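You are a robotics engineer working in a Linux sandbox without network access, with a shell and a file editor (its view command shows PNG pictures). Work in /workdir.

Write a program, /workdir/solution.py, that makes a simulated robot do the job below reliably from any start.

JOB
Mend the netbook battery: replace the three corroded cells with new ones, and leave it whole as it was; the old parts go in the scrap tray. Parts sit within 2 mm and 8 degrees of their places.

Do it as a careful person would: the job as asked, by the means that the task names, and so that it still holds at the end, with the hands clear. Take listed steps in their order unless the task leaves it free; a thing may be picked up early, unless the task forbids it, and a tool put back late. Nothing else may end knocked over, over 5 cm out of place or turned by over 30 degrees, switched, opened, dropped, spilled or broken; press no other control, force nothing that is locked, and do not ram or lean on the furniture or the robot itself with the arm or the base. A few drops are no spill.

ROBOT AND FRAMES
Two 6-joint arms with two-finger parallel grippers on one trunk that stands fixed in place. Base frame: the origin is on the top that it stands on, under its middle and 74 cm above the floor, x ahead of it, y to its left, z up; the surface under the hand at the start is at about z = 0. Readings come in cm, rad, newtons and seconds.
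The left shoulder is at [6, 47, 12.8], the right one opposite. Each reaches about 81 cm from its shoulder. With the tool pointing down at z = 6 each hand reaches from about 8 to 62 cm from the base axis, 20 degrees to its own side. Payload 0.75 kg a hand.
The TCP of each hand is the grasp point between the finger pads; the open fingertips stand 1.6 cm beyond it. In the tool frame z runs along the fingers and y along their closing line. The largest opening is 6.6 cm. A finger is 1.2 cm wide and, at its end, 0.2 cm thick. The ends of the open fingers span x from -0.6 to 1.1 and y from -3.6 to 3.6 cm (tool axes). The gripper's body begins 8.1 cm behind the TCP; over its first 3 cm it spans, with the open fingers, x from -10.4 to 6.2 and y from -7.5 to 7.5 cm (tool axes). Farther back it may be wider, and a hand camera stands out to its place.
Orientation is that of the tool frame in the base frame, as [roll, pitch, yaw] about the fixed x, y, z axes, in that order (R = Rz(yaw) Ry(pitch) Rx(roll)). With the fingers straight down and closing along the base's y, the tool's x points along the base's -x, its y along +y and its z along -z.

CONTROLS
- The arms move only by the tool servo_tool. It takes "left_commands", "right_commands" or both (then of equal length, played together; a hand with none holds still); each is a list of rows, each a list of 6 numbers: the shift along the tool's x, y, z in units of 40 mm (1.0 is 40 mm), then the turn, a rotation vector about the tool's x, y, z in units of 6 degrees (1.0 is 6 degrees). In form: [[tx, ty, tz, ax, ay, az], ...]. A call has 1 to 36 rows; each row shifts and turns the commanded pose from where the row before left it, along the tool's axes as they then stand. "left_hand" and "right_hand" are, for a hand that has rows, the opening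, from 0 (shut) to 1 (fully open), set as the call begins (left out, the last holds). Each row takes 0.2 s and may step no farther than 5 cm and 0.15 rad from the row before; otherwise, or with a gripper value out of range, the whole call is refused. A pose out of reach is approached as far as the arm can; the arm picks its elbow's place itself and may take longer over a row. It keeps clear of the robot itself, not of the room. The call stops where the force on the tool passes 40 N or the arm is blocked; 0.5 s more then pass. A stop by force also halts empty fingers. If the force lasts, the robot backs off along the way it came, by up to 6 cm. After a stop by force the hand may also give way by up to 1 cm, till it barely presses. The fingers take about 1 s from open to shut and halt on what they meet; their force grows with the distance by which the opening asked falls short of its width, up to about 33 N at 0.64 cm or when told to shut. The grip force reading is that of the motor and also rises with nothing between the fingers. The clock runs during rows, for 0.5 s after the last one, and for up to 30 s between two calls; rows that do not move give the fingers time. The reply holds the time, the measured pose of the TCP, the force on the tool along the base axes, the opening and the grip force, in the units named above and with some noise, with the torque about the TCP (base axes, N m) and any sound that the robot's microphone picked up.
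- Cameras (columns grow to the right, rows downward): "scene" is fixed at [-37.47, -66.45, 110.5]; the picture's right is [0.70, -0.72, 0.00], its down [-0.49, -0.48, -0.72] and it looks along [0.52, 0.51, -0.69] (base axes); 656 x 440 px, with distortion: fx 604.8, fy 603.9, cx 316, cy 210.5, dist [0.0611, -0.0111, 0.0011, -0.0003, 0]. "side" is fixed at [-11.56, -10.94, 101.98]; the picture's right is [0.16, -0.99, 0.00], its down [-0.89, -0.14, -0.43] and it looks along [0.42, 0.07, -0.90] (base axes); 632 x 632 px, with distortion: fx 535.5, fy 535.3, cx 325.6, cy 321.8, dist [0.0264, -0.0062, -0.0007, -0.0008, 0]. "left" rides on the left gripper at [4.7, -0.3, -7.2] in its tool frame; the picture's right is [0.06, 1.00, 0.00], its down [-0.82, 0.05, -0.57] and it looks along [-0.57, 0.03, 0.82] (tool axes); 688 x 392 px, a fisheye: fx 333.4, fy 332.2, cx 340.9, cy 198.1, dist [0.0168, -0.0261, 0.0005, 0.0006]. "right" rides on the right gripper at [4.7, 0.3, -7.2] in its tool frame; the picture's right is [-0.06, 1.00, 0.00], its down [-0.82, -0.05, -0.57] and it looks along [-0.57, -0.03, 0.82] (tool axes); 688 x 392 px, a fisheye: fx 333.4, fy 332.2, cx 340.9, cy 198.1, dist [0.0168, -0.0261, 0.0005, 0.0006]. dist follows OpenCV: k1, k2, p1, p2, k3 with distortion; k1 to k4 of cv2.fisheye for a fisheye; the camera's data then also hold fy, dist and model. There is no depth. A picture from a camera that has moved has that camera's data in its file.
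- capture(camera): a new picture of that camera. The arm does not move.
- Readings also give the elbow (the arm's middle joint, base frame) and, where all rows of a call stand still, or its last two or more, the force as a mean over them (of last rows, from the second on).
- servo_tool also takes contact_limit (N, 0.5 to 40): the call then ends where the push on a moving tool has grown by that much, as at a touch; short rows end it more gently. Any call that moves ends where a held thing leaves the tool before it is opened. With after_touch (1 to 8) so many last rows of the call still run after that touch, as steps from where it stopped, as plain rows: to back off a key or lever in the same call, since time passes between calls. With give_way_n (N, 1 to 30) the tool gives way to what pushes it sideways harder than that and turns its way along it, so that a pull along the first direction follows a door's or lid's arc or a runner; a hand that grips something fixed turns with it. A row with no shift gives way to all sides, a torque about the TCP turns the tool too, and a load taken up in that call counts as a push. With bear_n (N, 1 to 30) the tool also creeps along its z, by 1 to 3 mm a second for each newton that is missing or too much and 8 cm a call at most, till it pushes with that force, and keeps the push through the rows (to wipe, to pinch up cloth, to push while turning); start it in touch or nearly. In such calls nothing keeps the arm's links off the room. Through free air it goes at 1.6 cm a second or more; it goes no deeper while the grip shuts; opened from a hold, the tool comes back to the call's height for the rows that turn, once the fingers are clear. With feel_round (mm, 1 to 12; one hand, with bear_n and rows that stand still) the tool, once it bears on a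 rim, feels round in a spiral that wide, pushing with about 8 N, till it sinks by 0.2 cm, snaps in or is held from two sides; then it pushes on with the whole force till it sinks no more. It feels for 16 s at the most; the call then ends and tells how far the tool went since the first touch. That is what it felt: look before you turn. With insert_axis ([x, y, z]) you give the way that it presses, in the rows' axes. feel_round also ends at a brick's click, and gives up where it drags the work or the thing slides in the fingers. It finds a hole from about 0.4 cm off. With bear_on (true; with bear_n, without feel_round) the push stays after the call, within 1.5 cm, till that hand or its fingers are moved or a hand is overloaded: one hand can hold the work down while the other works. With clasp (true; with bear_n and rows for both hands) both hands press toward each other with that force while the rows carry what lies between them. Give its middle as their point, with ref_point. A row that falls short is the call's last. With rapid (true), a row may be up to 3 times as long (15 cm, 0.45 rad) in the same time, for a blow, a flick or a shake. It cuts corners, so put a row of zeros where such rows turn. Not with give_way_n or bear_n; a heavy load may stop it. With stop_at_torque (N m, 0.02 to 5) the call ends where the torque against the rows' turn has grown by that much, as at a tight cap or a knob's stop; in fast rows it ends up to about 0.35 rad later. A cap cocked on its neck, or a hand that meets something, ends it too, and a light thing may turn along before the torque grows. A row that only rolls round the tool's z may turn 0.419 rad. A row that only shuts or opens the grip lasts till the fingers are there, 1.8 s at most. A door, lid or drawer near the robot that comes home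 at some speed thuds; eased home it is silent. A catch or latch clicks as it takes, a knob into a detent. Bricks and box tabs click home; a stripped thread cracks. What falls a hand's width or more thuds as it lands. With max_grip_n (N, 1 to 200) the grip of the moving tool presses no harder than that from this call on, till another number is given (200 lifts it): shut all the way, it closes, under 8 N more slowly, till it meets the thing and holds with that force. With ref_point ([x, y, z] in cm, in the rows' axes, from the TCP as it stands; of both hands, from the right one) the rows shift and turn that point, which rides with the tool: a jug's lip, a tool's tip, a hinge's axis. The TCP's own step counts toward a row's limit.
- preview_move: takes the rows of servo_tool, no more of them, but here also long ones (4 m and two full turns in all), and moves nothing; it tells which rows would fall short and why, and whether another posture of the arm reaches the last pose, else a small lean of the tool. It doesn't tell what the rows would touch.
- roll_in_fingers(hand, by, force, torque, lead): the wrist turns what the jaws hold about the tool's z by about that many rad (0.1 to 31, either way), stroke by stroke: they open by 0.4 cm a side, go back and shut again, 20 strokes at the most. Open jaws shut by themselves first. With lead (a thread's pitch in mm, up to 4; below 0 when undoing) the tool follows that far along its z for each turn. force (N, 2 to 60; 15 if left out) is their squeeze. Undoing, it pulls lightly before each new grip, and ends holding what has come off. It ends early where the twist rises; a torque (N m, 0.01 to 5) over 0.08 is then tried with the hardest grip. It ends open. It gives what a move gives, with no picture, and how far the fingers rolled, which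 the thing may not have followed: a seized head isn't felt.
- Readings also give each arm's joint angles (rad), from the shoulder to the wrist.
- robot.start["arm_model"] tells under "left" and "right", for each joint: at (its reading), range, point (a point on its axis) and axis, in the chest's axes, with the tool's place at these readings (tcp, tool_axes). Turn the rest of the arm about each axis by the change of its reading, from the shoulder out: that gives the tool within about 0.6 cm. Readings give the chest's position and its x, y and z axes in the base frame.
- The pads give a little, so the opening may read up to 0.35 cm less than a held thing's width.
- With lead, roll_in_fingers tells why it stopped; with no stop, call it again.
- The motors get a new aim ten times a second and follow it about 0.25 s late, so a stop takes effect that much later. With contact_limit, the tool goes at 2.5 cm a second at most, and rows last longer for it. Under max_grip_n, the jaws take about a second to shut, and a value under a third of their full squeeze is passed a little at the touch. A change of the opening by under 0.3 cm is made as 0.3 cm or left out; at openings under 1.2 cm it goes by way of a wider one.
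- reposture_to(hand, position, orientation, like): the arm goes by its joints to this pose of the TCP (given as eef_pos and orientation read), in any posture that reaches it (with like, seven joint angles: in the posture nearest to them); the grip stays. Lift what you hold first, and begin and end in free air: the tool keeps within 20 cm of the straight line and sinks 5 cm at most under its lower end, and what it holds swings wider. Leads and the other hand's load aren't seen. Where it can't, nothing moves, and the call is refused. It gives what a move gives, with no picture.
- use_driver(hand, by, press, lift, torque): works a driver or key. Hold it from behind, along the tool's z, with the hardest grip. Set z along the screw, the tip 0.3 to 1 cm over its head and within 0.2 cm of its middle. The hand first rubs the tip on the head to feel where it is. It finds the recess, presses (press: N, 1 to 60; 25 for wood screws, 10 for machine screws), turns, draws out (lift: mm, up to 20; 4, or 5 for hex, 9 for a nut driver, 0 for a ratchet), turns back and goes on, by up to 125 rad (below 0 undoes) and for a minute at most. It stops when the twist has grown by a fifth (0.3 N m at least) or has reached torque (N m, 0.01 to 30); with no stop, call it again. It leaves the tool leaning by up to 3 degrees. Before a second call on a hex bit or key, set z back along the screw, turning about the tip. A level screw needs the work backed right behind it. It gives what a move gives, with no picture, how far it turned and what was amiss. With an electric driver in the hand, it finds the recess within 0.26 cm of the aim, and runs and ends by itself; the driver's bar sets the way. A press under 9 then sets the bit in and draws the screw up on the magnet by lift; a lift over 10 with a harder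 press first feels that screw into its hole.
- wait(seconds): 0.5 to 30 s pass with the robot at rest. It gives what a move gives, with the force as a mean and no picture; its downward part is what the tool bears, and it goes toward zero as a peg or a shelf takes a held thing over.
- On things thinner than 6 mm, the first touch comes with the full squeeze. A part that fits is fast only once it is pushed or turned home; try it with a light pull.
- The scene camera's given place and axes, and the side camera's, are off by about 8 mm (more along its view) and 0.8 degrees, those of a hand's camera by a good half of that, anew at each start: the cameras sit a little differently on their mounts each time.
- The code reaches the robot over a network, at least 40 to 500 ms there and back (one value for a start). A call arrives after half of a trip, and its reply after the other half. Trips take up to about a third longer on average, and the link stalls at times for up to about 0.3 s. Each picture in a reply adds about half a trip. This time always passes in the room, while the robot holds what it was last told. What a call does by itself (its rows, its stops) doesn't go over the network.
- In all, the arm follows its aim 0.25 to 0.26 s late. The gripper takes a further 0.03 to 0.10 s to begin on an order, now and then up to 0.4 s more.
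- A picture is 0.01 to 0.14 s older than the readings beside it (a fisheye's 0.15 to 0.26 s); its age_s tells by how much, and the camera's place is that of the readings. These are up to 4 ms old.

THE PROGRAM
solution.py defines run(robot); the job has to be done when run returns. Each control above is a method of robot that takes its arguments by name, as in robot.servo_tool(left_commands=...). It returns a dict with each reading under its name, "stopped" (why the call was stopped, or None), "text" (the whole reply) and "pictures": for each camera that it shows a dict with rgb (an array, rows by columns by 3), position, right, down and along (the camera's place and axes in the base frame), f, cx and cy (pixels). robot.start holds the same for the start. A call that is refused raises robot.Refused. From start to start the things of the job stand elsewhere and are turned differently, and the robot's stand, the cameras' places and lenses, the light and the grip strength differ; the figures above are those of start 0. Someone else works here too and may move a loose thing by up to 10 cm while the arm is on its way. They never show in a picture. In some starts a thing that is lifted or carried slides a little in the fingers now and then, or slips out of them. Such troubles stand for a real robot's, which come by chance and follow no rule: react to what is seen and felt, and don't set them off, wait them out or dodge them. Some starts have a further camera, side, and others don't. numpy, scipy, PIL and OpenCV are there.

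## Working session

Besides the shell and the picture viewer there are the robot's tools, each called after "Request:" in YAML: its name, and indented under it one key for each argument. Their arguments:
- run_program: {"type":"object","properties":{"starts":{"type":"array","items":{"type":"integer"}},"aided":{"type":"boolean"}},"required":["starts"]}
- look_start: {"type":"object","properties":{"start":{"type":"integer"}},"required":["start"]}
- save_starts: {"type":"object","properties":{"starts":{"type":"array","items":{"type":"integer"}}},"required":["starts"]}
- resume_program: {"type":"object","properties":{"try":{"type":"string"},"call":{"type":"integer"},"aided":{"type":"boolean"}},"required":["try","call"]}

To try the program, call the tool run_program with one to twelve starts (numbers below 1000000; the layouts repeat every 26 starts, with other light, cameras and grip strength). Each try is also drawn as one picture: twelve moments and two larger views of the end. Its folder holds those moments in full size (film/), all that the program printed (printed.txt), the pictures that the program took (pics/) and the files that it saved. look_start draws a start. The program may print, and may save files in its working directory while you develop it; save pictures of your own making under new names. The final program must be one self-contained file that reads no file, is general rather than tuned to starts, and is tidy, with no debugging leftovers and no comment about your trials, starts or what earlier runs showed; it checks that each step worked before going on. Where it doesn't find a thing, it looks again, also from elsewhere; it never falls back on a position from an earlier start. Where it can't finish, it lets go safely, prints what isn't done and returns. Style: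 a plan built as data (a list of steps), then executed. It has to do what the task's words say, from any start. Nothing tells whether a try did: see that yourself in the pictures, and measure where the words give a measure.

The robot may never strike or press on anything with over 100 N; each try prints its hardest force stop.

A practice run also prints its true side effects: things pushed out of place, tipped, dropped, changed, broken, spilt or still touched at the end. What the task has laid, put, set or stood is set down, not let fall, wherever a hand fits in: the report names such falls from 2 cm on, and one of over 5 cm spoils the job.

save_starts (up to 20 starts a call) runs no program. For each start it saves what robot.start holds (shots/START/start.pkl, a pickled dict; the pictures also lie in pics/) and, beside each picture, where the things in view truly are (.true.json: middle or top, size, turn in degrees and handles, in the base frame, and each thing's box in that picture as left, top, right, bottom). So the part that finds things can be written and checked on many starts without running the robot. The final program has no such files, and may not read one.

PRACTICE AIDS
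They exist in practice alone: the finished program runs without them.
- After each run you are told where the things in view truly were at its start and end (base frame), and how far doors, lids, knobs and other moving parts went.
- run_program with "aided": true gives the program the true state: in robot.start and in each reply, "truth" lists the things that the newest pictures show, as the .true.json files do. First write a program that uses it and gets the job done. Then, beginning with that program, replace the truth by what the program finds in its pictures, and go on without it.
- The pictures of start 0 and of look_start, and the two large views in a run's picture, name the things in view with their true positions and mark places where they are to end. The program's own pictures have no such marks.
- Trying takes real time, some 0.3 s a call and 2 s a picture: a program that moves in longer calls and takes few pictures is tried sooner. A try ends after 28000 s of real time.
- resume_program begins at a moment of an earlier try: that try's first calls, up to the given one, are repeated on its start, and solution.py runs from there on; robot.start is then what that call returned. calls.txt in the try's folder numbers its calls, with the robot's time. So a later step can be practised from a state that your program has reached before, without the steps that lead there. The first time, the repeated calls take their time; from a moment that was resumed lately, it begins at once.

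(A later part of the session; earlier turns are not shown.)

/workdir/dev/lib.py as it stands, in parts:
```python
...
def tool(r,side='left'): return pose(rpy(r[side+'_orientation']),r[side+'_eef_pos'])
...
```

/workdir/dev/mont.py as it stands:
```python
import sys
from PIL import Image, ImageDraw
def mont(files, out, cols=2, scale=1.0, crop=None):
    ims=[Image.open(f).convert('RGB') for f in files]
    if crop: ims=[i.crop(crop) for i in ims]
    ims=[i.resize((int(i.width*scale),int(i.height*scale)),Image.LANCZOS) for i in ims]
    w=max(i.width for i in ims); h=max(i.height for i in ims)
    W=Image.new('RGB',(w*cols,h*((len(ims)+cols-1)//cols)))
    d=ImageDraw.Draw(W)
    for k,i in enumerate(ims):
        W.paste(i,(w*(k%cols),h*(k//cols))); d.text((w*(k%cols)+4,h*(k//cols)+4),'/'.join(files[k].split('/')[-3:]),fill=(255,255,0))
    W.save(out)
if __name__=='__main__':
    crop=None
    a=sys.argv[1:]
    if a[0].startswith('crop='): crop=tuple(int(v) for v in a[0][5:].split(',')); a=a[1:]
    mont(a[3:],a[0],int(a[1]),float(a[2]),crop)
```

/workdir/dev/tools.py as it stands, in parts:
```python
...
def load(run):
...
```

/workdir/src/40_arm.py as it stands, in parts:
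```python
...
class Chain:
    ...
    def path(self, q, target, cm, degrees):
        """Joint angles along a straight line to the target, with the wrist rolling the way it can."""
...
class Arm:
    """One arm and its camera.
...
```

```bash
cd /workdir; cat src/50_table.py; cat dev/lib.py dev/logger.py dev/rig0.py dev/mk.sh dev/e11.py dev/t17.py
```

```text
# ---------------------------------------------------------------- finding things on the table

GRID = 0.25  # cm per cell of a map
TABLE = np.array([[-4.0, -28.0], [72.0, 68.0]])  # the part of the table that is mapped
LYING = spread((1.0, 1.0, 0.08), (0.4, 0.3, 6))  # how well the pose of a thing on the table is known
COLOURS = ("wood", "dark", "white", "green", "red", "brown")


def colour_classes(rgb):
    """One layer for each of COLOURS; a pixel may belong to none."""
    r, g, b = np.moveaxis(cv2.GaussianBlur(rgb, (0, 0), 0.8) + 1, -1, 0)
    green = (g > 1.16 * r) & (g > 1.1 * b) & (g - r > 10)
    red = (g < 0.5 * r) & (b > 0.55 * g) & (r > 60)
    grey = (b > 0.74 * r) & ~green
    wood = (g > 0.765 * r) & (g < 0.95 * r) & (b > 0.4 * r) & ~grey & (r > 60)
    brown = (g < 0.765 * r) & ~red & ~grey & (r > 40)
    dark = (grey & (g < 100)) | ((r < 45) & ~green)
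    return np.stack([wood, dark, grey & (g >= 100), green, red, brown], -1).astype(np.float32)


def grid_points(area, z):
    x, y = np.meshgrid(*(np.arange(lo, hi, GRID) for lo, hi in area.T), indexing="ij")
    return np.stack([x, y, np.full_like(x, z)], -1)


def top_view(view, area, z):
    """The picture's colour classes laid on a level plane, and how steeply each place is seen."""
    P = apply(inv(view.T), grid_points(area, z))
    uv = view.project(P)
    seen = view.sees(uv) & (P[..., 2] > 0)
    layers = colour_classes(view.rgb)
    maps = np.dstack([cv2.remap(layers[..., i:i + 3], *np.float32(np.moveaxis(uv, -1, 0)), cv2.INTER_LINEAR)
                      for i in (0, 3)])
    return maps * seen[..., None], seen * (view.T[2, 3] - z) / norm(P, axis=-1)


def disc(cm):
    size = int(cm / GRID) // 2 * 2 + 1
    return cv2.getStructuringElement(cv2.MORPH_ELLIPSE, (size, size))


def broad(mask, cm):
    """The parts of a map that are at least this wide."""
    return cv2.morphologyEx(mask.astype(np.uint8), cv2.MORPH_OPEN, disc(cm)) > 0


def patch(x, y, mirror=False):
    """Sample points over a rectangle, with its mirror images in both axes if asked."""
    lo, hi = box(x, y, 0)[:, :2]
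    axes = [np.linspace(a, b, min(int((b - a) / 0.45) + 2, 8)) for a, b in zip(lo, hi)]
    points = np.stack(np.meshgrid(*axes), -1).reshape(-1, 2)
    return np.concatenate([points * flip for flip in ((1, 1), (1, -1), (-1, 1), (-1, -1))])[::3] if mirror else points


class Kind:
    """How one kind of thing looks and is held.

    pattern lists (colours, weight, points) as seen from above on the level pattern_z; its first entry covers the
    middle. rest_z is the origin's height on the table, width and pinch say where the fingertips hold it."""

    def __init__(self, name, model, boxes, pattern, pattern_z, period=180, rest_z=0.0, width=0.0, pinch=0.0):
        self.name, self.model, self.boxes, self.pattern, self.pattern_z = name, model, boxes, pattern, pattern_z
        self.period, self.rest_z, self.width, self.pinch = period, rest_z, width, pinch


def cell_kind(name, wrapper, colours):
    pattern = [(colours, 0.5, patch((-2.9, 2.1), 0.5)), (["red"], 0.25, patch((2.7, 3.1), 0.45)),
               (["wood"], 0.25, np.r_[patch((0, 3), (1.9, 2.3), True), patch((4.4, 4.8), (0, 0.5), True)])]
    return Kind(name, cell_model(wrapper), CELL_BOXES, pattern, 1.0, 360, CELL_RADIUS, 1.8, -0.46)


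LABELLED = [(["white"], 0.35, patch(5.4, 1.0)), (["dark"], 0.4, patch((6.7, 10.6), (0.2, 1.3), True)),
            (["wood"], 0.25, patch((0, 10), (4.6, 5.0), True))]
PACK = Kind("battery", pack_model, PACK_BOXES, LABELLED, 3.4, width=3.6, pinch=1.6)
LID = Kind("lid", lid_model, LID_BOXES, LABELLED, 2.5, width=3.6, pinch=0.7)
CASE = Kind("case", case_model([]), CASE_BOXES,
            [(["dark", "green", "brown", "red"], 0.25, patch(6, 0.7)), (["dark"], 0.25, patch((0, 11), (1.3, 1.6), True)),
             (["dark"], 0.25, patch((11.4, 13.2), (0, 0.9), True)),
             (["wood"], 0.25, np.r_[patch((0, 12), (3.2, 3.6), True), patch((14.6, 15), (0, 1), True)])], 0.9)
BOARD = Kind("board", board_model, [PLATE, BLOCK],
             [(["white"], 0.3, patch(0.9, 0.3)), (["green"], 0.45, patch((2.3, 7.5), (0.1, 0.6), True)),
              (["wood"], 0.25, patch((0, 7), (1.7, 2.1), True))], 0.5, width=1.41, pinch=0.33)
NEW_CELL = cell_kind("new cell", "green", ["green"])
OLD_CELL = cell_kind("corroded cell", "brown", ["brown", "white", "dark"])
TRAY = Kind("scrap tray", tray_model, TRAY_BOXES,
            [(["red", "brown", "white", "dark"], 0.1, patch(3, 4)),
             (["red"], 0.55, np.r_[patch((4.7, 5.1), (0, 5.2), True), patch((0, 4.2), (5.7, 6.1), True)]),
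             (["wood"], 0.35, np.r_[patch((6.3, 6.7), (0, 5.2), True), patch((0, 4.2), (7.3, 7.7), True)])], 2.0)


def pattern_matches(view, kind, area, most=5):
    """Poses on the table where the picture's colours suit this kind of thing, the best first."""
    layers, steep = top_view(view, area, kind.pattern_z)
    seen = steep > 0.3
    maps = [layers[..., [COLOURS.index(c) for c in colours]].sum(-1) * seen for colours, _, _ in kind.pattern]
    backdrop = broad(layers[..., 1:3].sum(-1) > 0.5, 9)
    key = cv2.dilate(np.uint8((maps[0] > 0.5) & ~backdrop), disc(0.8)) > 0
    centres = np.argwhere(key[::2, ::2]) * 2
    yaws = np.arange(0, kind.period, 5.0)
    score = np.zeros((len(yaws), len(centres)))
    pad = int(16 / GRID)
    for (_, weight, points), match in zip(kind.pattern, maps):
        votes = np.pad(2 * match - seen, pad).astype(np.float32)
        stride = (votes.shape[1], 1)
        for row, yaw in zip(score, yaws):
            offsets = np.rint(points @ turn(Z, yaw)[:2, :2].T / GRID).astype(int) @ stride
            row += weight * votes.ravel()[((centres + pad) @ stride)[:, None] + offsets].mean(1)
    found = []
    while len(centres) and len(found) < most and score.max() > 0.35:
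        i, j = np.unravel_index(score.argmax(), score.shape)
        found.append(flat(*(area[0] + centres[j] * GRID), yaws[i], kind.rest_z))
        local = (centres - centres[j]) * GRID @ turn(Z, yaws[i])[:2, :2]
        score[:, (np.abs(local) < kind.boxes[0][1, :2] + 0.4).all(1)] = 0
    return found


def fit_near(view, model, place, sd, search=(0.8, 0.8, 0, 6)):
    """Fits a model round a place in the base frame; search gives the range in x, y, z and yaw."""
    prior = inv(view.T) @ place
    fine = max(0.05, 0.006 * norm(prior[:3, 3]))
    ranges = {0: (search[0], 2 * fine), 1: (search[1], fine), 2: (search[2], 0.7), 5: (np.radians(search[3]), 0.015)}
    fit = fit_pose(view, prior, model, sd, search_pose(view, prior, model, ranges))
    fit.place = view.T @ fit.T
    return fit


def sound(fit, within=0.15):
    return fit.share > 0.6 and fit.count > 30 and fit.sd[:2].max() < within


def sightings(view, kind, area=TABLE, model=None, rough=False):
    """Fits of all things of a kind that lie on the table in this picture; rough allows for an uncalibrated arm."""
    sd, search = (spread(1.5, 4), (1.6, 1.0, 2.8, 5)) if rough else (LYING, (0.9, 0.8, 0, 7))
    fits = [fit_near(view, model or kind.model, T, sd, search) for T in pattern_matches(view, kind, area)]
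    return [fit for fit in fits if sound(fit, 0.3)]
import sys, glob, pickle; sys.path.insert(0,'/workdir/dev')
from tools import load, rpy
from scipy.optimize import least_squares
for _f in sorted(glob.glob('/workdir/src/*.py')): exec(compile(open(_f).read(), _f, 'exec'))
np.set_printoptions(precision=3, suppress=True, linewidth=170)
def views(run,cam='left'):
    out=[]; gain=None
    for i,(n,kw,r) in enumerate(load(run)):
        if 'left_eef_pos' in r: last=r
        if cam in r.get('pictures',{}):
            v=View(r['pictures'][cam]); v.r=last; v.truth=r.get('truth'); v.i=i; v.balance(); out.append(v)
    return out
def tool(r,side='left'): return pose(rpy(r[side+'_orientation']),r[side+'_eef_pos'])
def tt(v,name):
    for t in v.truth or []:
        if t['name']==name: return flat(t['centre'][0],t['centre'][1],t['yaw'])
def save(n,im): cv2.imwrite(n,np.clip(im,0,255).astype(np.uint8)[...,::-1])
def ortho(v,Tco,z,xr,yr,px=40):
    A,B=np.meshgrid(np.arange(xr[0],xr[1],1/px),np.arange(yr[1],yr[0],-1/px))
    uv=v.project(apply(Tco,np.stack([A,B,A*0+z],-1))).astype(np.float32)
    return cv2.remap(v.rgb,uv[...,0],uv[...,1],cv2.INTER_CUBIC)
def draw(v,items,s=2,gamma=0.7,crop=None):
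    im=(255*np.clip(v.rgb/255,0,1)**gamma).astype(np.uint8)
    im[v.hidden]=im[v.hidden]//2+np.array([0,0,60],np.uint8)
    im=cv2.resize(im,None,fx=s,fy=s,interpolation=cv2.INTER_CUBIC)
    for T,model in items:
        e=visible_edges(v,T,model)
        if not len(e): continue
        uv,n,off,ok=find_edges(v,T,e,3)
        for p,o,k in zip(uv,off,ok):
            cv2.circle(im,tuple(np.rint(((p+0.5)*s-0.5)*8).astype(int)),9,(0,255,255) if k and abs(o)<1.2 else (255,0,255),-1,cv2.LINE_AA,3)
    if crop: im=im[int(crop[1]*s):int(crop[3]*s),int(crop[0]*s):int(crop[2]*s)]
    return im
def grid(ims,cols):
    h=max(i.shape[0] for i in ims); w=max(i.shape[1] for i in ims)
    W=np.zeros((h*((len(ims)+cols-1)//cols),w*cols,3),np.uint8)
    for k,i in enumerate(ims): W[h*(k//cols):h*(k//cols)+i.shape[0],w*(k%cols):w*(k%cols)+i.shape[1]]=np.clip(i,0,255)
    return W
def deg(v): return np.r_[v[:3],np.degrees(v[3:])]
def calib(obs, make, x0, sds, iters=3, reach=3):
    """obs: list of [view, T, prior, sd]; make(x)->model. Joint refinement of shape parameters (Schur)."""
    x=np.array(x0,float)
    for it in range(iters):
        H=np.diag(np.array(sds)**-2.0); g=-(x-np.array(x0))/np.array(sds)**2; rs=[]
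        for o in obs:
            v,T,prior,sd=o[:4]
            mk=(lambda x:make(x,o[4])) if len(o)>4 else make
            f=fit_pose(v,prior,mk(x),sd,T,(reach+1,reach,reach)); o[1]=T=f.T
            e=visible_edges(v,T,mk(x))
            if len(e)<8: continue
            uv,n,off,ok=find_edges(v,T,e,reach); J=pixel_jacobian(v,T,e,uv,n); K=[]
            for i in range(len(x)):
                x2=x.copy(); x2[i]+=1e-3; e2=mk(x2)(inv(T)[:3,3])
                d=norm(e.P[:,None]-e2.P[None],axis=2)+(e.kind[:,None]!=e2.kind[None]); j=d.argmin(1)
                K.append(np.where(d.min(1)<0.005,((v.project(apply(T,e2.P[j]))-uv)*n).sum(1)/1e-3,0))
            K=np.array(K).T; w=ok/(1+(off/(reach/3))**2)**2
            A=J.T@(J*w[:,None])+np.diag(sd**-2.0); B=J.T@(K*w[:,None]); a=J.T@(w*off)-to_twist(inv(prior)@T)/sd**2
            H+=K.T@(K*w[:,None])-B.T@np.linalg.solve(A,B); g+=K.T@(w*off)-B.T@np.linalg.solve(A,a); rs.append(off[ok])
        x+=np.linalg.solve(H,g); print('x',x,'mad %.3f'%np.median(np.abs(np.concatenate(rs))))
    print('sd',np.sqrt(np.diag(inv(H))))
    return x
def hand_views(run,start=None,side='left'):
    """views with calibrated mount; v.tool = reading pose, v.mount"""
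    L=load(run); st=L[0][2] if start is None else pickle.load(open(f'shots/{start}/start.pkl','rb'))
    v0=View(st['pictures'][side]); v0.balance(); stated=inv(tool(st,side))@v0.T
    m,share=fit_mount(v0,stated)
    V=views(run,side)
    for v in V:
        v.mount=m; v.tool=v.T@inv(stated); v.T=v.tool@m; v.hidden=finger_mask(v,m,v.r[side+'_opening']); v.q=np.array(v.r[side+'_joint angles'])[[0,1,3,4,5,6]]; v.start=st
    return V
def replay(run,side='left'):
    """Arm with fitted mount and its views from a log"""
    L=load(run); rd=dict(L[0][2]); A=Arm(None,rd,side)
    A.mount,share=fit_mount(bal(View(rd['pictures'][side])),A.stated_mount); V=[]; TR={}
    for i,(n,kw,r) in enumerate(L):
        for t in r.get('truth',[]):
            p=t.get('centre')
            if p and i: TR[(t['name'],round(p[0]),round(p[1]))]=t
        if n!='capture': rd.update(r)
        elif side in r['pictures']: v=A.view_of(r['pictures'][side]); v.i=i; v.truth=r.get('truth'); v.opening=A.opening; V.append(v)
    return A,V,list(TR.values())
def bal(v): v.balance(); return v
class Logged:
    def __init__(s, robot):
        s._r = robot; s.start = robot.start; s.Refused = robot.Refused; s.n = 0
        s._f = open('log.pkl', 'wb'); s._put('start', {}, robot.start)
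    def _put(s, name, kw, r):
        r = dict(r)
        if 'pictures' in r:
            r['pictures'] = {c: {**p, 'rgb': cv2.imencode('.png', np.ascontiguousarray(p['rgb']))[1]} for c, p in r['pictures'].items()}
        pickle.dump((name, kw, r), s._f); s._f.flush()
    def __getattr__(s, name):
        def f(**kw):
            r = getattr(s._r, name)(**kw); s.n += 1; s._put(name, kw, r); return r
        return f
import pickle
np.set_printoptions(precision=2, suppress=True, linewidth=160)
def deg(v): return np.r_[v[:3], np.degrees(v[3:])]
def thing(r, name):
    return [t for t in r['truth'] if t['name'] == name]
#!/bin/bash
cd /workdir; cat src/*.py dev/logger.py dev/rig0.py "$@" > solution.py; python3 -m py_compile solution.py
def run(robot):
    robot = Logged(robot); rd = dict(robot.start); L, R = Arm(robot, rd, 'left'), Arm(robot, rd, 'right')
    c = np.array(thing(robot.start, 'battery case')[0]['centre']); c[2] = 0
    R.move(grasp((28, -34, 22), 0))
    for y, lean in [(44, -10), (32, 0), (20, 5), (12, 20), (8, 38)]:
        if not L.move(grasp((26, y, 23), 90, lean)): print('stop', y, rd['text'][-200:])
        L.look()
    for d, yaw, lean in [((0, -6, 14), 90, 20), ((-4, 0, 14), 0, 5), ((0, 8, 7), -90, 0), ((0, -9, 6), 90, 0)]:
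        if yaw == 90 and lean == 0: L.move(grasp(c + (-2, 0, 10), 0, 0), rest=0)
        if not L.move(grasp(c + d, yaw, lean)): print('stop', d, rd['text'][-200:])
        L.look()
from lib import *
import time
for s in (27,28,32,33,37,40,42,45):
    A,V,TR=replay(f'runs/013_start{s}'); t0=time.time()
    S=[(v,f) for v in V for f in sightings(v,PACK,rough=True)]
    print(s,'pack',[(V.index(v),round(f.share,2)) for v,f in S],'t %.1f'%(time.time()-t0))
    ref=flat(*S[0][1].place[:2,3],wrap(yaw_of(S[0][1].place)+90,180)-90)
    for v,f in S:
        if f.place[:3,0]@ref[:3,0]<0: f.T=f.T@flat(0,0,180); F=np.diag([-1,-1,1,-1,-1,1]); f.cov=F@f.cov@F
    P,chi=A.calibrate(S,ref,False)
    C=[t for t in TR if t['name']=='battery case'][0]; G=flat(*C['centre'][:2],C['yaw'])@inv(P)
    print('   chi %.2f'%chi,deg(to_twist(G)))
    for v in V: A.place(v)
    for K,name in ((NEW_CELL,'green cell'),(TRAY,'scrap tray'),(OLD_CELL,'x'),(BOARD,'x')):
        t0=time.time(); out=[]
        for i,v in enumerate(V):
            for f in sightings(v,K):
                W=G@f.place; c=[(norm(W[:2,3]-t['centre'][:2]),k,wrap(yaw_of(W)-t['yaw'],K.period),W[2,3]) for k,t in enumerate(t for t in TR if t['name']==name)]
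                out.append('v%d:'%i+('#%d %.2f %.0f %.2f'%(min(c)[1],min(c)[0],min(c)[2],f.share) if c else 'FALSE %s %.2f'%(W[:2,3],f.share)))
        print('  ',K.name,'t %.1f'%(time.time()-t0),' | '.join(out))
```

View /workdir/start0/pics/000_side.png

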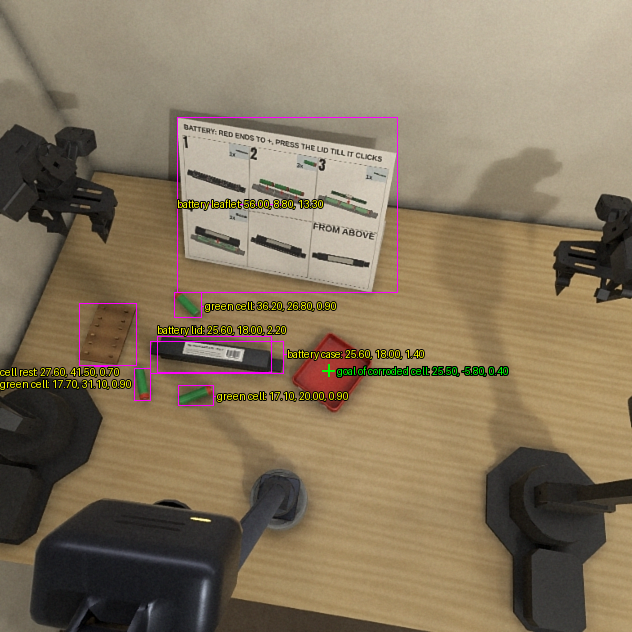

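```bash
cd /workdir; python3 - <<'E'
import json,glob,pickle
import numpy as np
for s in sorted(int(p.split('/')[-1]) for p in glob.glob('shots/*')):
    T={}
    for f in glob.glob(f'shots/{s}/pics/*.true.json'):
        d=json.load(open(f)); d=d if isinstance(d,list) else d.get('things',d)
        for t in d:
            c=t.get('centre') or t.get('top')
            if c: T[(t['name'],round(c[0]),round(c[1]))]=t
    st=pickle.load(open(f'shots/{s}/start.pkl','rb'))
    g=lambda n:[(k[1],k[2],round(t.get('yaw',0))) for k,t in T.items() if k[0]==n]
    print(s,'side' in st['pictures'],'case',g('battery case'),'tray',g('scrap tray'),'cells',g('green cell'))
print(set(k[0] for k in T))
E
cat dev/e8.py | head -60; ls -la dev/e*.py
```

```text
0 True case [(26, 18, -90)] tray [(26, -6, -118)] cells [(36, 27, 53), (17, 20, -59), (18, 31, -153)]
1 True case [(21, 18, -90)] tray [(24, -10, -59)] cells [(26, 35, -139), (27, 20, 59), (12, 28, 61)]
2 True case [(31, 18, -90)] tray [(22, -6, -67)] cells [(38, 21, -126), (18, 18, -30), (22, 27, 52)]
3 True case [(36, 23, -90)] tray [(28, -4, -110)] cells [(47, 29, -38), (42, 18, 72), (46, 40, -109)]
4 True case [(31, 18, -90)] tray [(30, -6, -67)] cells [(46, 49, -174), (40, 18, -104), (23, 29, -69)]
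5 True case [(31, 18, -90)] tray [(30, -8, -59)] cells [(38, 23, -83), (24, 6, 118), (10, 24, 30)]
6 True case [(31, 18, -90)] tray [(19, 4, -96)] cells [(38, 29, 94), (19, 26, -96), (10, 32, -112)]
7 True case [(31, 18, -90)] tray [(25, -6, -108)] cells [(13, 26, 161), (20, 14, -10), (39, 4, -95)]
8 True case [(31, 23, -90)] tray [(39, -5, -74)] cells [(40, 12, -14), (41, 50, -47), (38, 35, -62)]
9 True case [(31, 18, -90)] tray [(31, -8, -73)] cells [(38, 22, 91), (34, 54, -45), (21, 46, -92)]
10 True case [(36, 18, -90)] tray [(41, -9, -96)] cells [(50, 23, -99), (47, 33, 164), (43, 50, -22)]
11 True case [(36, 18, -90)] tray [(32, -7, -114)] cells [(47, 16, -61), (23, 22, 57), (59, 43, -10)]
12 True case [(31, 18, -90)] tray [(32, -8, -115)] cells [(44, 35, -117), (44, 15, 133), (40, 50, -175)]
13 True case [(31, 18, -90)] tray [(22, -7, -101)] cells [(22, 46, 42), (22, 30, -31), (50, 34, -162)]
14 True case [(36, 18, -90)] tray [(42, -9, -76)] cells [(24, 37, -159), (46, 11, 86), (43, 25, 42)]
15 True case [(31, 18, -90)] tray [(19, -2, -84)] cells [(18, 8, -12), (27, 33, -10), (18, 32, -161)]
16 True case [(26, 18, -90)] tray [(28, -11, -116)] cells [(33, 24, 54), (4, 27, -2), (40, 44, -45)]
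17 True case [(36, 28, -90)] tray [(35, 0, -76)] cells [(46, 23, -168), (20, 32, 137), (45, 35, -39)]
18 True case [(26, 23, -90)] tray [(30, 0, -106)] cells [(7, 31, 105), (38, 45, -111), (13, 23, 131)]
19 True case [(26, 28, -90)] tray [(21, 3, -59)] cells [(37, 42, -106), (12, 34, -135), (35, 22, 14)]
20 True case [(36, 18, -90)] tray [(40, -10, -129)] cells [(43, 28, 112), (24, 32, 176), (23, 17, 109)]
21 True case [(31, 18, -90)] tray [(34, -11, -96)] cells [(11, 31, 0), (13, 21, -161), (38, 26, 78)]
22 True case [(31, 18, -90)] tray [(25, -8, -114)] cells [(46, 36, -81), (21, 41, -119), (40, 12, -90)]
23 True case [(36, 18, -90)] tray [(39, -9, -129)] cells [(49, 52, -119), (44, 19, 159), (28, 11, 9)]
24 True case [(31, 18, -90)] tray [(34, -11, -67)] cells [(38, 26, -163), (15, 24, -20), (40, 15, 143)]
25 True case [(31, 18, -90)] tray [(35, -11, -130)] cells [(14, 33, 59), (39, 19, -114), (39, 32, 1)]
{'cell rest', 'battery lid', 'green cell', 'battery case', 'battery leaflet', 'scrap tray'}
def run(robot):
    robot = Logged(robot)
    st = {'r': robot.wait(seconds=0.5)}
    L = Arm(robot, 'left', st)
    D = down(87)
    L.to([26.3, 17.1, 7], D, n=2, hand=0.5); robot.capture(camera='left')
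    L.to([26.3, 17.1, 4.0], D, n=3); L.show('at block'); robot.capture(camera='left')
    r = L.grip(0, max_grip_n=15); L.show('grip'); robot.capture(camera='left')
    for z in (4.5, 5.0, 7):
        r = L.to([26.3, 17.1, z], D, n=1); L.show('up'); print(snd(r)); bat(robot.capture(camera='left'))
    L.to([33, 12, 7], D, n=1)
    L.to([33, 12, 1.9], D, n=2); L.show('put')
    L.grip(3.3); L.to([33, 12, 7], D, n=1)
    bat(robot.capture(camera='left'))
    for k, (x, y) in enumerate([(25.8, 10.2), (26.1, 17.1), (26.4, 24.0)]):
        x += 0.3
        L.to([x, y, 6], D, n=2, hand=2.7 / 6.6); robot.capture(camera='left')
        L.to([x, y, 2.5], D, n=3); L.show('at cell'); robot.capture(camera='left')
        r = L.grip(0, max_grip_n=20); L.show('grip'); robot.capture(camera='left')
        for z in (3.2, 7):
            r = L.to([x, y, z], D, n=1); L.show('up'); print(snd(r))
        robot.capture(camera='left')
        P = [22.5 + 2.8 * k, -4]
        L.to(P + [7], D, n=1); L.to(P + [2.6], D, n=2); L.show('tray'); L.grip(2.6); L.to(P + [7], D, n=1)
    V = rotz(90) @ roty(30) @ DOWN
    for y in (17, 11, 23):
        L.to([26.2, y, 4.8], V, n=2, hand=1.0); r = robot.capture(camera='left')
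    bat(r)
    V = roty(-15) @ DOWN
    for y in (24, 17, 10):
        L.to([23.5, y, 4.8], V, n=2); r = robot.capture(camera='left')
    L.to([26.2, 14, 5], down(90), n=2); r = robot.capture(camera='left')
    L.to([26.2, 6, 5], down(90), n=2); r = robot.capture(camera='left')
-rw-r--r-- 1 agent agent 1345 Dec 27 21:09 dev/e1.py
-rw-r--r-- 1 agent agent 1346 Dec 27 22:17 dev/e10.py
-rw-r--r-- 1 agent agent  703 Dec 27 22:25 dev/e11.py
-rw-r--r-- 1 agent agent  625 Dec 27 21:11 dev/e2.py
-rw-r--r-- 1 agent agent  635 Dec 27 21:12 dev/e3.py
-rw-r--r-- 1 agent agent  688 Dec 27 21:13 dev/e4.py
-rw-r--r-- 1 agent agent  918 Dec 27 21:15 dev/e5.py
-rw-r--r-- 1 agent agent 1333 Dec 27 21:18 dev/e6.py
-rw-r--r-- 1 agent agent 1007 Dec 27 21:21 dev/e7.py
-rw-r--r-- 1 agent agent 1693 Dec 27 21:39 dev/e8.py
-rw-r--r-- 1 agent agent  932 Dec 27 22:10 dev/e9.py
```

```bash
cd /workdir; ls runs/009_start0/pics runs/010_start0/pics | head -80; cat dev/e7.py; cat runs/009_start0/calls.txt | cut -c1-150 | head -20
```

```text
runs/009_start0/pics:
044_left.json
044_left.png
055_left.json
055_left.png
059_left.json
059_left.png
062_left.json
062_left.png
066_left.json
066_left.png
070_left.json
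070_left.png
073_left.json
073_left.png
077_left.json
077_left.png
081_left.json
081_left.png
084_left.json
084_left.png

runs/010_start0/pics:
085_left.json
085_left.png
090_left.json
090_left.png
095_left.json
095_left.png
097_left.json
097_left.png
099_left.json
099_left.png
102_left.json
102_left.png
104_left.json
104_left.png
111_left.json
111_left.png
115_left.json
115_left.png
118_left.json
118_left.png
120_left.json
120_left.png
124_left.json
124_left.png
133_left.json
133_left.png
138_left.json
138_left.png
140_left.json
140_left.png
143_left.json
143_left.png
153_left.json
153_left.png
157_left.json
157_left.png
159_left.json
159_left.png
163_left.json
163_left.png
172_left.json
172_left.png
175_left.json
175_left.png
179_left.json
179_left.png
182_left.json
182_left.png
185_left.json
185_left.png
189_left.json
189_left.png
192_left.json
192_left.png
196_left.json
196_left.png
def run(robot):
    robot = Logged(robot)
    st = {'r': robot.wait(seconds=0.5)}
    L = Arm(robot, 'left', st); Rr = Arm(robot, 'right', st)
    p0 = np.array([25.92, 9.24, 3.0]); RL = rotz(90) @ roty(20) @ DOWN
    for z in (0.8, 1.6, 2.4, 3.2, 6):
        L.to(p0 + [0, 0, z], RL, n=1); L.show('up')
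    bat(robot.capture(camera='left'))
    Rr.to(Rr.p + [0, -2, 6], Rr.R, n=1)
    Rr.to([28, -25, 18], down(30), n=1)
    L.to([41.5, 3, 9], RL, n=2)
    L.to([41.5, 3, 2.2], RL, n=2); L.show('put')
    L.grip(6); L.to([41.5, 3, 10], RL, n=1)
    bat(robot.capture(camera='left'))
    V = rotz(90) @ roty(30) @ DOWN
    for y in (18, 12, 24):
        L.to([25.6, y, 6.5], V, n=2, hand=1.0); r = robot.capture(camera='left')
    bat(r)
    V = roty(-15) @ DOWN
    for y in (24, 18, 12):
        L.to([22.5, y, 5.5], V, n=2); r = robot.capture(camera='left')
    L.to([25.6, 14, 6], down(90), n=2); r = robot.capture(camera='left')
    L.to([25.6, 5, 5], down(90), n=2); r = robot.capture(camera='left')
1 3.6 s servo_tool
2 5.7 s servo_tool
3 6.7 s servo_tool
4 6.9 s capture
5 8.0 s servo_tool
6 9.0 s servo_tool
7 10.0 s servo_tool
8 11.1 s servo_tool
9 11.3 s capture
10 12.4 s servo_tool
11 13.7 s servo_tool
12 15.0 s servo_tool
13 16.1 s servo_tool
14 17.3 s servo_tool
15 18.7 s servo_tool
16 19.9 s servo_tool
17 20.1 s capture
18 23.8 s servo_tool
19 25.2 s servo_tool
20 26.1 s servo_tool
```

```bash
cd /workdir; mkdir -p view; python3 dev/mont.py view/a.png 2 1.0 runs/009_start0/pics/066_left.png runs/009_start0/pics/081_left.png runs/010_start0/pics/090_left.png runs/010_start0/pics/115_left.png runs/010_start0/pics/172_left.png runs/010_start0/pics/185_left.png
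```

```text
(no output)
```

View /workdir/view/a.png

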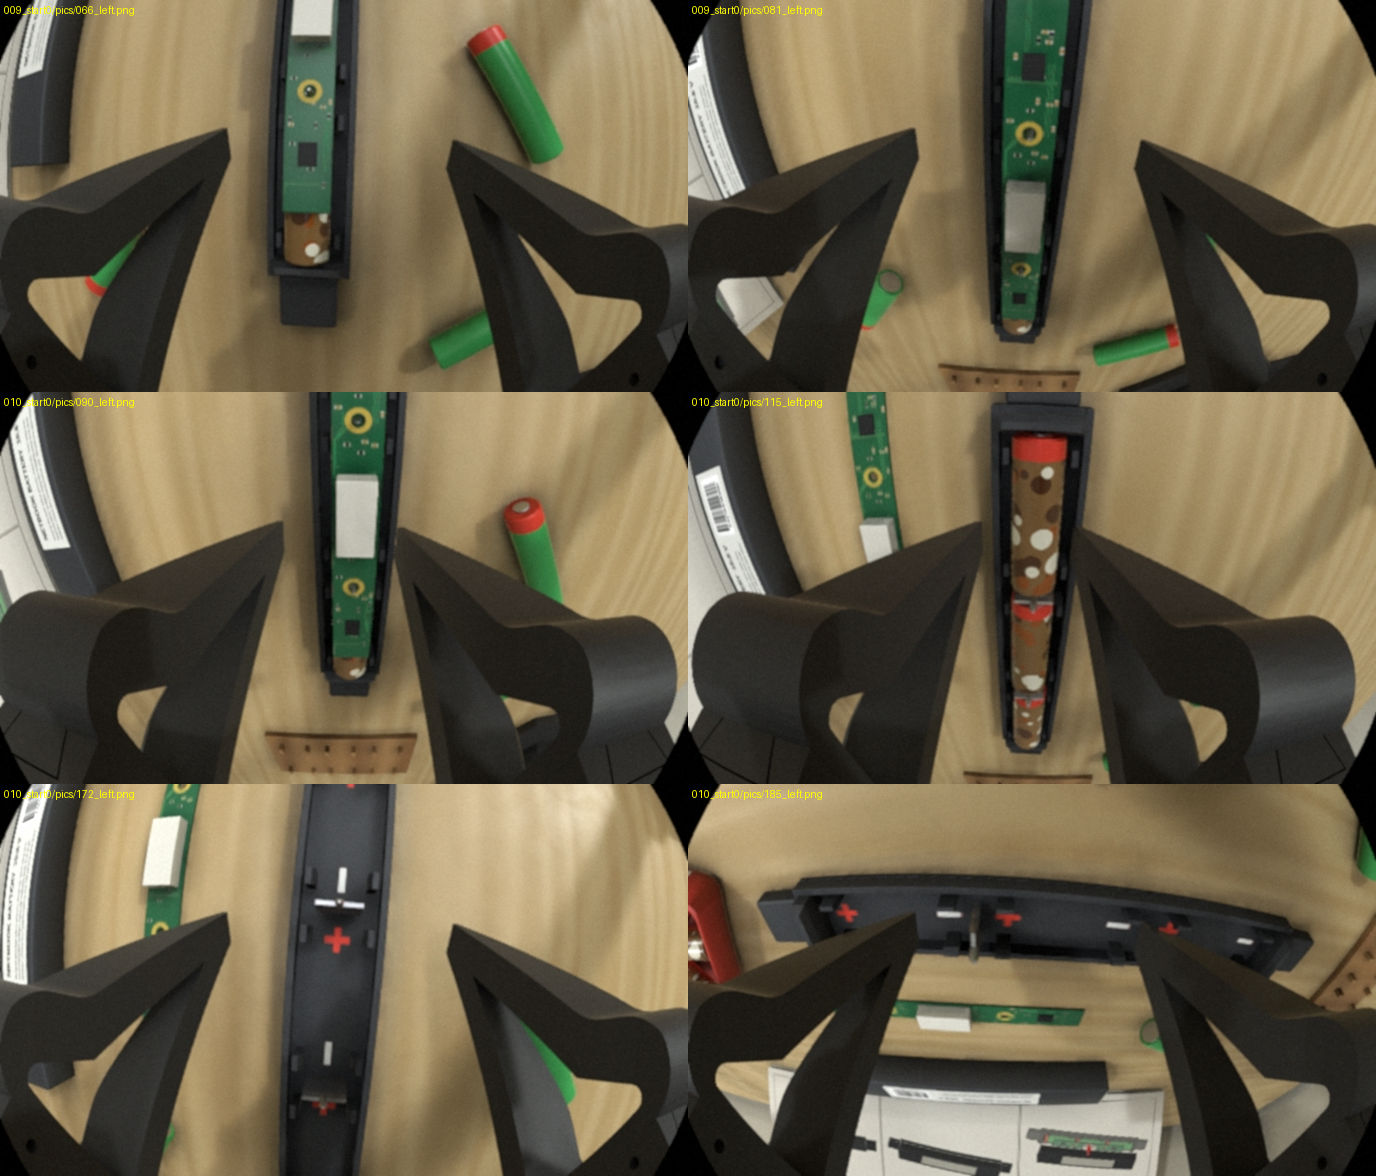

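```bash
cd /workdir; python3 - <<'E'
import sys; sys.path.insert(0,'dev')
from lib import *
L=load('runs/013_start27'); rd=dict(L[0][2])
A=Arm(None,rd,'left'); print(A.motors.range.T, A.motors.points, A.motors.tool[:3,3], A.motors.zero)
print(rd.keys()); print(L[1][2].keys()); print(L[1][2]['text'])
for run in ('008_start0','010_start0'):
    for n,kw,r in load('runs/'+run):
        t=r.get('text','')
        if 'heard' in t: print(run,[l for l in t.splitlines() if 'heard' in l])
print([t for n,kw,r in L[-1:] for t in r['truth']])
E
cat runs/013_start27/calls.txt | tail -3; cat runs/008_start0/printed.txt | head -40
```

```text
[[-3.054 -1.815  0.035 -3.054 -1.833 -3.054]
 [ 3.054  1.222  3.107  3.054  2.199  3.054]] [[ 6.01 46.99  7.99]
 [ 6.01 46.99 12.79]
 [ 2.55 47.47 43.18]
 [22.35 44.71 43.68]
 [32.25 43.33 43.93]
 [32.12 43.34 33.45]] [32.   43.35 23.95] [ 0.139 -0.31   1.856  0.001  1.609  0.137]
dict_keys(['stopped', 'text', 'clock', 'left_eef_pos', 'left_orientation', 'left_contact_force', 'left_wrist_torque', 'left_opening', 'left_grip_force', 'left_joint angles', 'left_elbow', 'right_eef_pos', 'right_orientation', 'right_contact_force', 'right_wrist_torque', 'right_opening', 'right_grip_force', 'right_joint angles', 'right_elbow', 'chest position', 'chest axes', 'truth', 'pictures', 'arm_model'])
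dict_keys(['stopped', 'text', 'clock', 'left_eef_pos', 'left_orientation', 'left_contact_force', 'left_mean force', 'left_wrist_torque', 'left_opening', 'left_grip_force', 'left_joint angles', 'left_elbow', 'right_eef_pos', 'right_orientation', 'right_contact_force', 'right_mean force', 'right_wrist_torque', 'right_opening', 'right_grip_force', 'right_joint angles', 'right_elbow', "right joints allow a turn about the tool's z of", 'chest position', 'chest axes', 'truth', 'pictures'])
clock: 2.3
left_eef_pos: [31.98, 43.37, 23.96]
left_orientation: [3.14, -0.012, -3.141]
left_contact_force: [-0.9, 1.2, -1.6]
left_mean force: [-1.16, 0.51, -0.96]
left_wrist_torque: [-0.11, -0.12, -0.04]
left_opening: 6.59
left_grip_force: 0.0
left_joint angles: [0.14, -0.311, 0.0, 1.855, 0.0, 1.609, 0.138]
left_elbow: [2.5, 47.52, 43.19]
right_eef_pos: [28.45, -34.36, 23.48]
right_orientation: [-3.134, 0.002, -3.141]
right_contact_force: [7.4, 4.3, 3.5]
right_mean force: [7.78, 4.32, 3.32]
right_wrist_torque: [0.15, -0.33, 0.02]
right_opening: 6.59
right_grip_force: 0.1
right_joint angles: [0.518, -0.333, 0.0, 1.892, -0.007, 1.585, 0.517]
right_elbow: [2.4, -49.11, 43.1]
right joints allow a turn about the tool's z of: [2.443, -3.491]
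chest position: [0.01, -0.01, 12.79]
chest axes: [[1.0, 0.0, 0.0], [0.0, 1.0, 0.0], [0.0, 0.0, 1.0]]
008_start0 ['heard: pop']
[{'name': 'green cell', 'centre': [25.7, 35.4, 0.9], 'size': [6.5, 1.8, 1.8], 'yaw': -139.0, 'tilt': 168, 'foot_top_z': [-0.2, 2.0]}, {'name': 'green cell', 'centre': [27.4, 20.0, 0.9], 'size': [6.5, 1.8, 1.8], 'yaw': 59.0, 'tilt': 0, 'foot_top_z': [0.0, 1.8]}, {'name': 'green cell', 'centre': [11.5, 28.5, 0.9], 'size': [6.5, 1.8, 1.8], 'yaw': 61.0, 'tilt': 0, 'foot_top_z': [0.0, 1.8]}, {'name': 'battery lid', 'centre': [20.6, 18.0, 2.2], 'size': [22.2, 3.6, 2.5], 'yaw': -90.0, 'tilt': 0, 'foot_top_z': [0.9, 3.4]}, {'name': 'scrap tray', 'top': [23.5, -10.0, 0.4], 'size': [10.0, 12.0], 'yaw': -59.0}, {'name': 'battery case', 'centre': [20.6, 18.0, 1.4], 'size': [27.2, 3.6, 2.8], 'yaw': -90.0, 'tilt': 0, 'foot_top_z': [0.0, 2.8]}, {'name': 'scrap tray', 'centre': [23.5, -10.0, 1.2], 'size': [11.0, 13.0, 2.4], 'yaw': -59.0, 'tilt': 0, 'foot_top_z': [0.0, 2.4]}, {'name': 'battery leaflet', 'centre': [49.1, 15.0, 13.3], 'size': [42.0, 19.3, 26.5], 'yaw': -95.0, 'tilt': 0, 'foot_top_z': [0.0, 26.5]}, {'name': 'cell rest', 'centre': [25.4, 43.0, 0.7], 'size': [8.0, 13.0, 1.3], 'yaw': -82.0, 'tilt': 0, 'foot_top_z': [0.0, 1.3]}]
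18 26.6 s servo_tool
19 30.2 s servo_tool
20 30.3 s capture
over right t 3.6 p [25.21 -8.73 15.46] p-pc [-0.39 -0.73 -0.54] rot [-1.52 -0.29  0.09] F [-4.7 -6.6 -0.8] w 0.0 g 24.3 stop None []
over right t 6.7 p [25.38  4.9   5.3 ] p-pc [ 0.08  0.03 -0.83] rot [-0.72  0.4  -0.32] F [ 5.8 11.9 -3.8] w 0.0 g 24.6 stop None []
over right t 11.1 p [25.27  4.68  2.7 ] p-pc [-0.03 -0.19 -0.23] rot [-0.37  0.11 -0.09] F [-2.8 -4.1  0.9] w 0.0 g 24.2 stop None []
touch right t 12.4 p [25.19  4.84  2.24] p-pc [-0.11 -0.03 -0.69] rot [-0.2   0.23  0.21] F [1.2 0.  4.5] w 0.0 g 24.9 stop None []
press right t 13.7 p [25.14  4.78  1.86] p-pc [-0.16 -0.09 -1.07] rot [-0.32 -0.12  0.72] F [-0.1  0.9  8.7] w 0.0 g 24.7 stop None []
[0.27, -0.14, -0.16]
press right t 15.0 p [25.15  4.76  1.86] p-pc [-0.15 -0.11 -1.07] rot [-0.66 -0.52  1.29] F [-1.1 -0.7 17.5] w 0.0 g 24.6 stop None []
[0.28, 0.07, -0.06]
press right t 16.1 p [25.16  4.74  1.85] p-pc [-0.14 -0.13 -1.08] rot [-0.77 -0.81  1.46] F [ 3.3  3.7 25.7] w 0.0 g 23.9 stop None []
[0.23, 0.31, 0.08]
press right t 17.3 p [25.16  4.73  1.85] p-pc [-0.14 -0.14 -1.08] rot [-0.87 -1.1   1.8 ] F [ 4.6  8.3 31.8] w 0.0 g 24.5 stop None []
[0.34, 0.24, -0.1]
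press right t 18.7 p [25.13  4.75  1.86] p-pc [-0.17 -0.12 -1.07] rot [-1.04 -1.33  1.86] F [-1.9 -0.8  0.8] w 0.0 g 24.1 stop stopped in row 2 (right hand): the force on the tool passed its limit at 52 N (the readings are from after the stop); the commanded pose is now the measured one []
[0.14, -0.37, -0.13]
press right t 19.9 p [25.14  4.74  1.88] p-pc [-0.16 -0.13 -1.05] rot [-1.09 -1.51  2.08] F [-0.6  0.5  7.7] w 0.0 g 24.8 stop None []
[0.18, 0.01, -0.17]
    T battery lid [25.6, 18.0, 2.2] [22.2, 3.6, 2.5] -90.0 0 [0.9, 3.4]
    T battery case [25.6, 18.0, 1.4] [27.2, 3.6, 2.8] -90.0 0 [0.0, 2.8]
case left t 23.8 p [26.18 14.2  12.37] p-pc [0.28 0.2  0.37] rot [ 0.17 -0.73 -0.32] F [ 1.  -0.2  5.5] w 6.6 g 0.1 stop None []
case left t 26.1 p [25.64 10.33  6.05] p-pc [-0.26 -0.18 -0.25] rot [0.   0.19 0.2 ] F [-4.   6.1  1.1] w 6.6 g 0.1 stop None []
['stops so far: 1, the hardest at 52 N']
case left t 30.5 p [25.96  9.32  3.01] p-pc [ 0.06 -0.03 -0.09] rot [ 0.23 -0.02 -0.  ] F [-1.9  3.1 -2. ] w 6.6 g 0.0 stop None []
['stops so far: 1, the hardest at 52 N']
grip left t 33.1 p [25.92  9.24  3.  ] p-pc [ 0.02 -0.11 -0.1 ] rot [ 0.18 -0.03  0.23] F [-0.5  2.2  0.8] w 3.52 g 33.6 stop None []
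['stops so far: 1, the hardest at 52 N']
up left t 34.3 p [25.93  9.23  3.02] p-pc [ 0.03 -0.12 -0.08] rot [0.   0.09 0.07] F [ 0.3 -0.4 -7.3] w 3.52 g 33.1 stop None []
['stops so far: 1, the hardest at 52 N'] [25.2   4.66  1.88] [-0.7 -0.2  8.3] [-0.02, -0.26, 0.05]
up left t 35.5 p [26.05  9.14  3.21] p-pc [ 0.15 -0.21  0.11] rot [-0.4   0.19  0.32] F [-0.7  5.7 -6.3] w 3.52 g 32.5 stop None []
['heard: pop', 'stops so far: 1, the hardest at 52 N'] [25.3   4.61  1.88] [-0.4 -2.7  8.7] [0.14, 0.18, -0.14]
    T battery lid [25.9, 17.8, 2.4] [22.2, 3.6, 2.5] -90.0 0 [1.1, 3.6]
    T battery case [25.8, 17.8, 1.4] [27.2, 3.6, 2.8] -90.0 0 [0.0, 2.8]
up left t 37.2 p [26.77  8.72  4.14] p-pc [ 0.87 -0.63  1.04] rot [-2.11 -0.48  1.37] F [ 1.3  3.9 -7.4] w 3.5 g 33.3 stop None []
['stops so far: 1, the hardest at 52 N'] [25.68  4.46  1.91] [ 0.2 -3.8  9.3] [0.34, 0.25, -0.13]
up left t 38.3 p [27.33  8.67  4.64] p-pc [ 1.43 -0.68  1.54] rot [-3.02 -0.98  2.08] F [ 0.4  8.1 -8.7] w 3.5 g 33.2 stop None []
['stops so far: 1, the hardest at 52 N'] [25.71  4.43  1.88] [-0.3 -5.  10.5] [0.34, 0.14, -0.3]
    T battery lid [27.1, 17.3, 3.2] [22.2, 3.6, 2.5] -90.0 4 [1.2, 5.2]
    T battery case [26.6, 17.1, 1.4] [27.2, 3.6, 2.8] -92.0 0 [0.0, 2.8]
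up left t 39.8 p [27.85  8.19  5.8 ] p-pc [ 1.95 -1.16  2.7 ] rot [-4.95 -1.6   2.62] F [ 1.4  6.9 -9.5] w 3.49 g 32.8 stop None []
['stops so far: 1, the hardest at 52 N'] [25.86  4.36  1.9 ] [ 0.6 -6.   9.7] [0.24, -0.01, -0.28]
up left t 41.0 p [28.29  8.12  6.41] p-pc [ 2.39 -1.23  3.31] rot [-5.86 -2.29  2.86] F [  0.4  12.2 -12.2] w 3.49 g 33.4 stop None []
```

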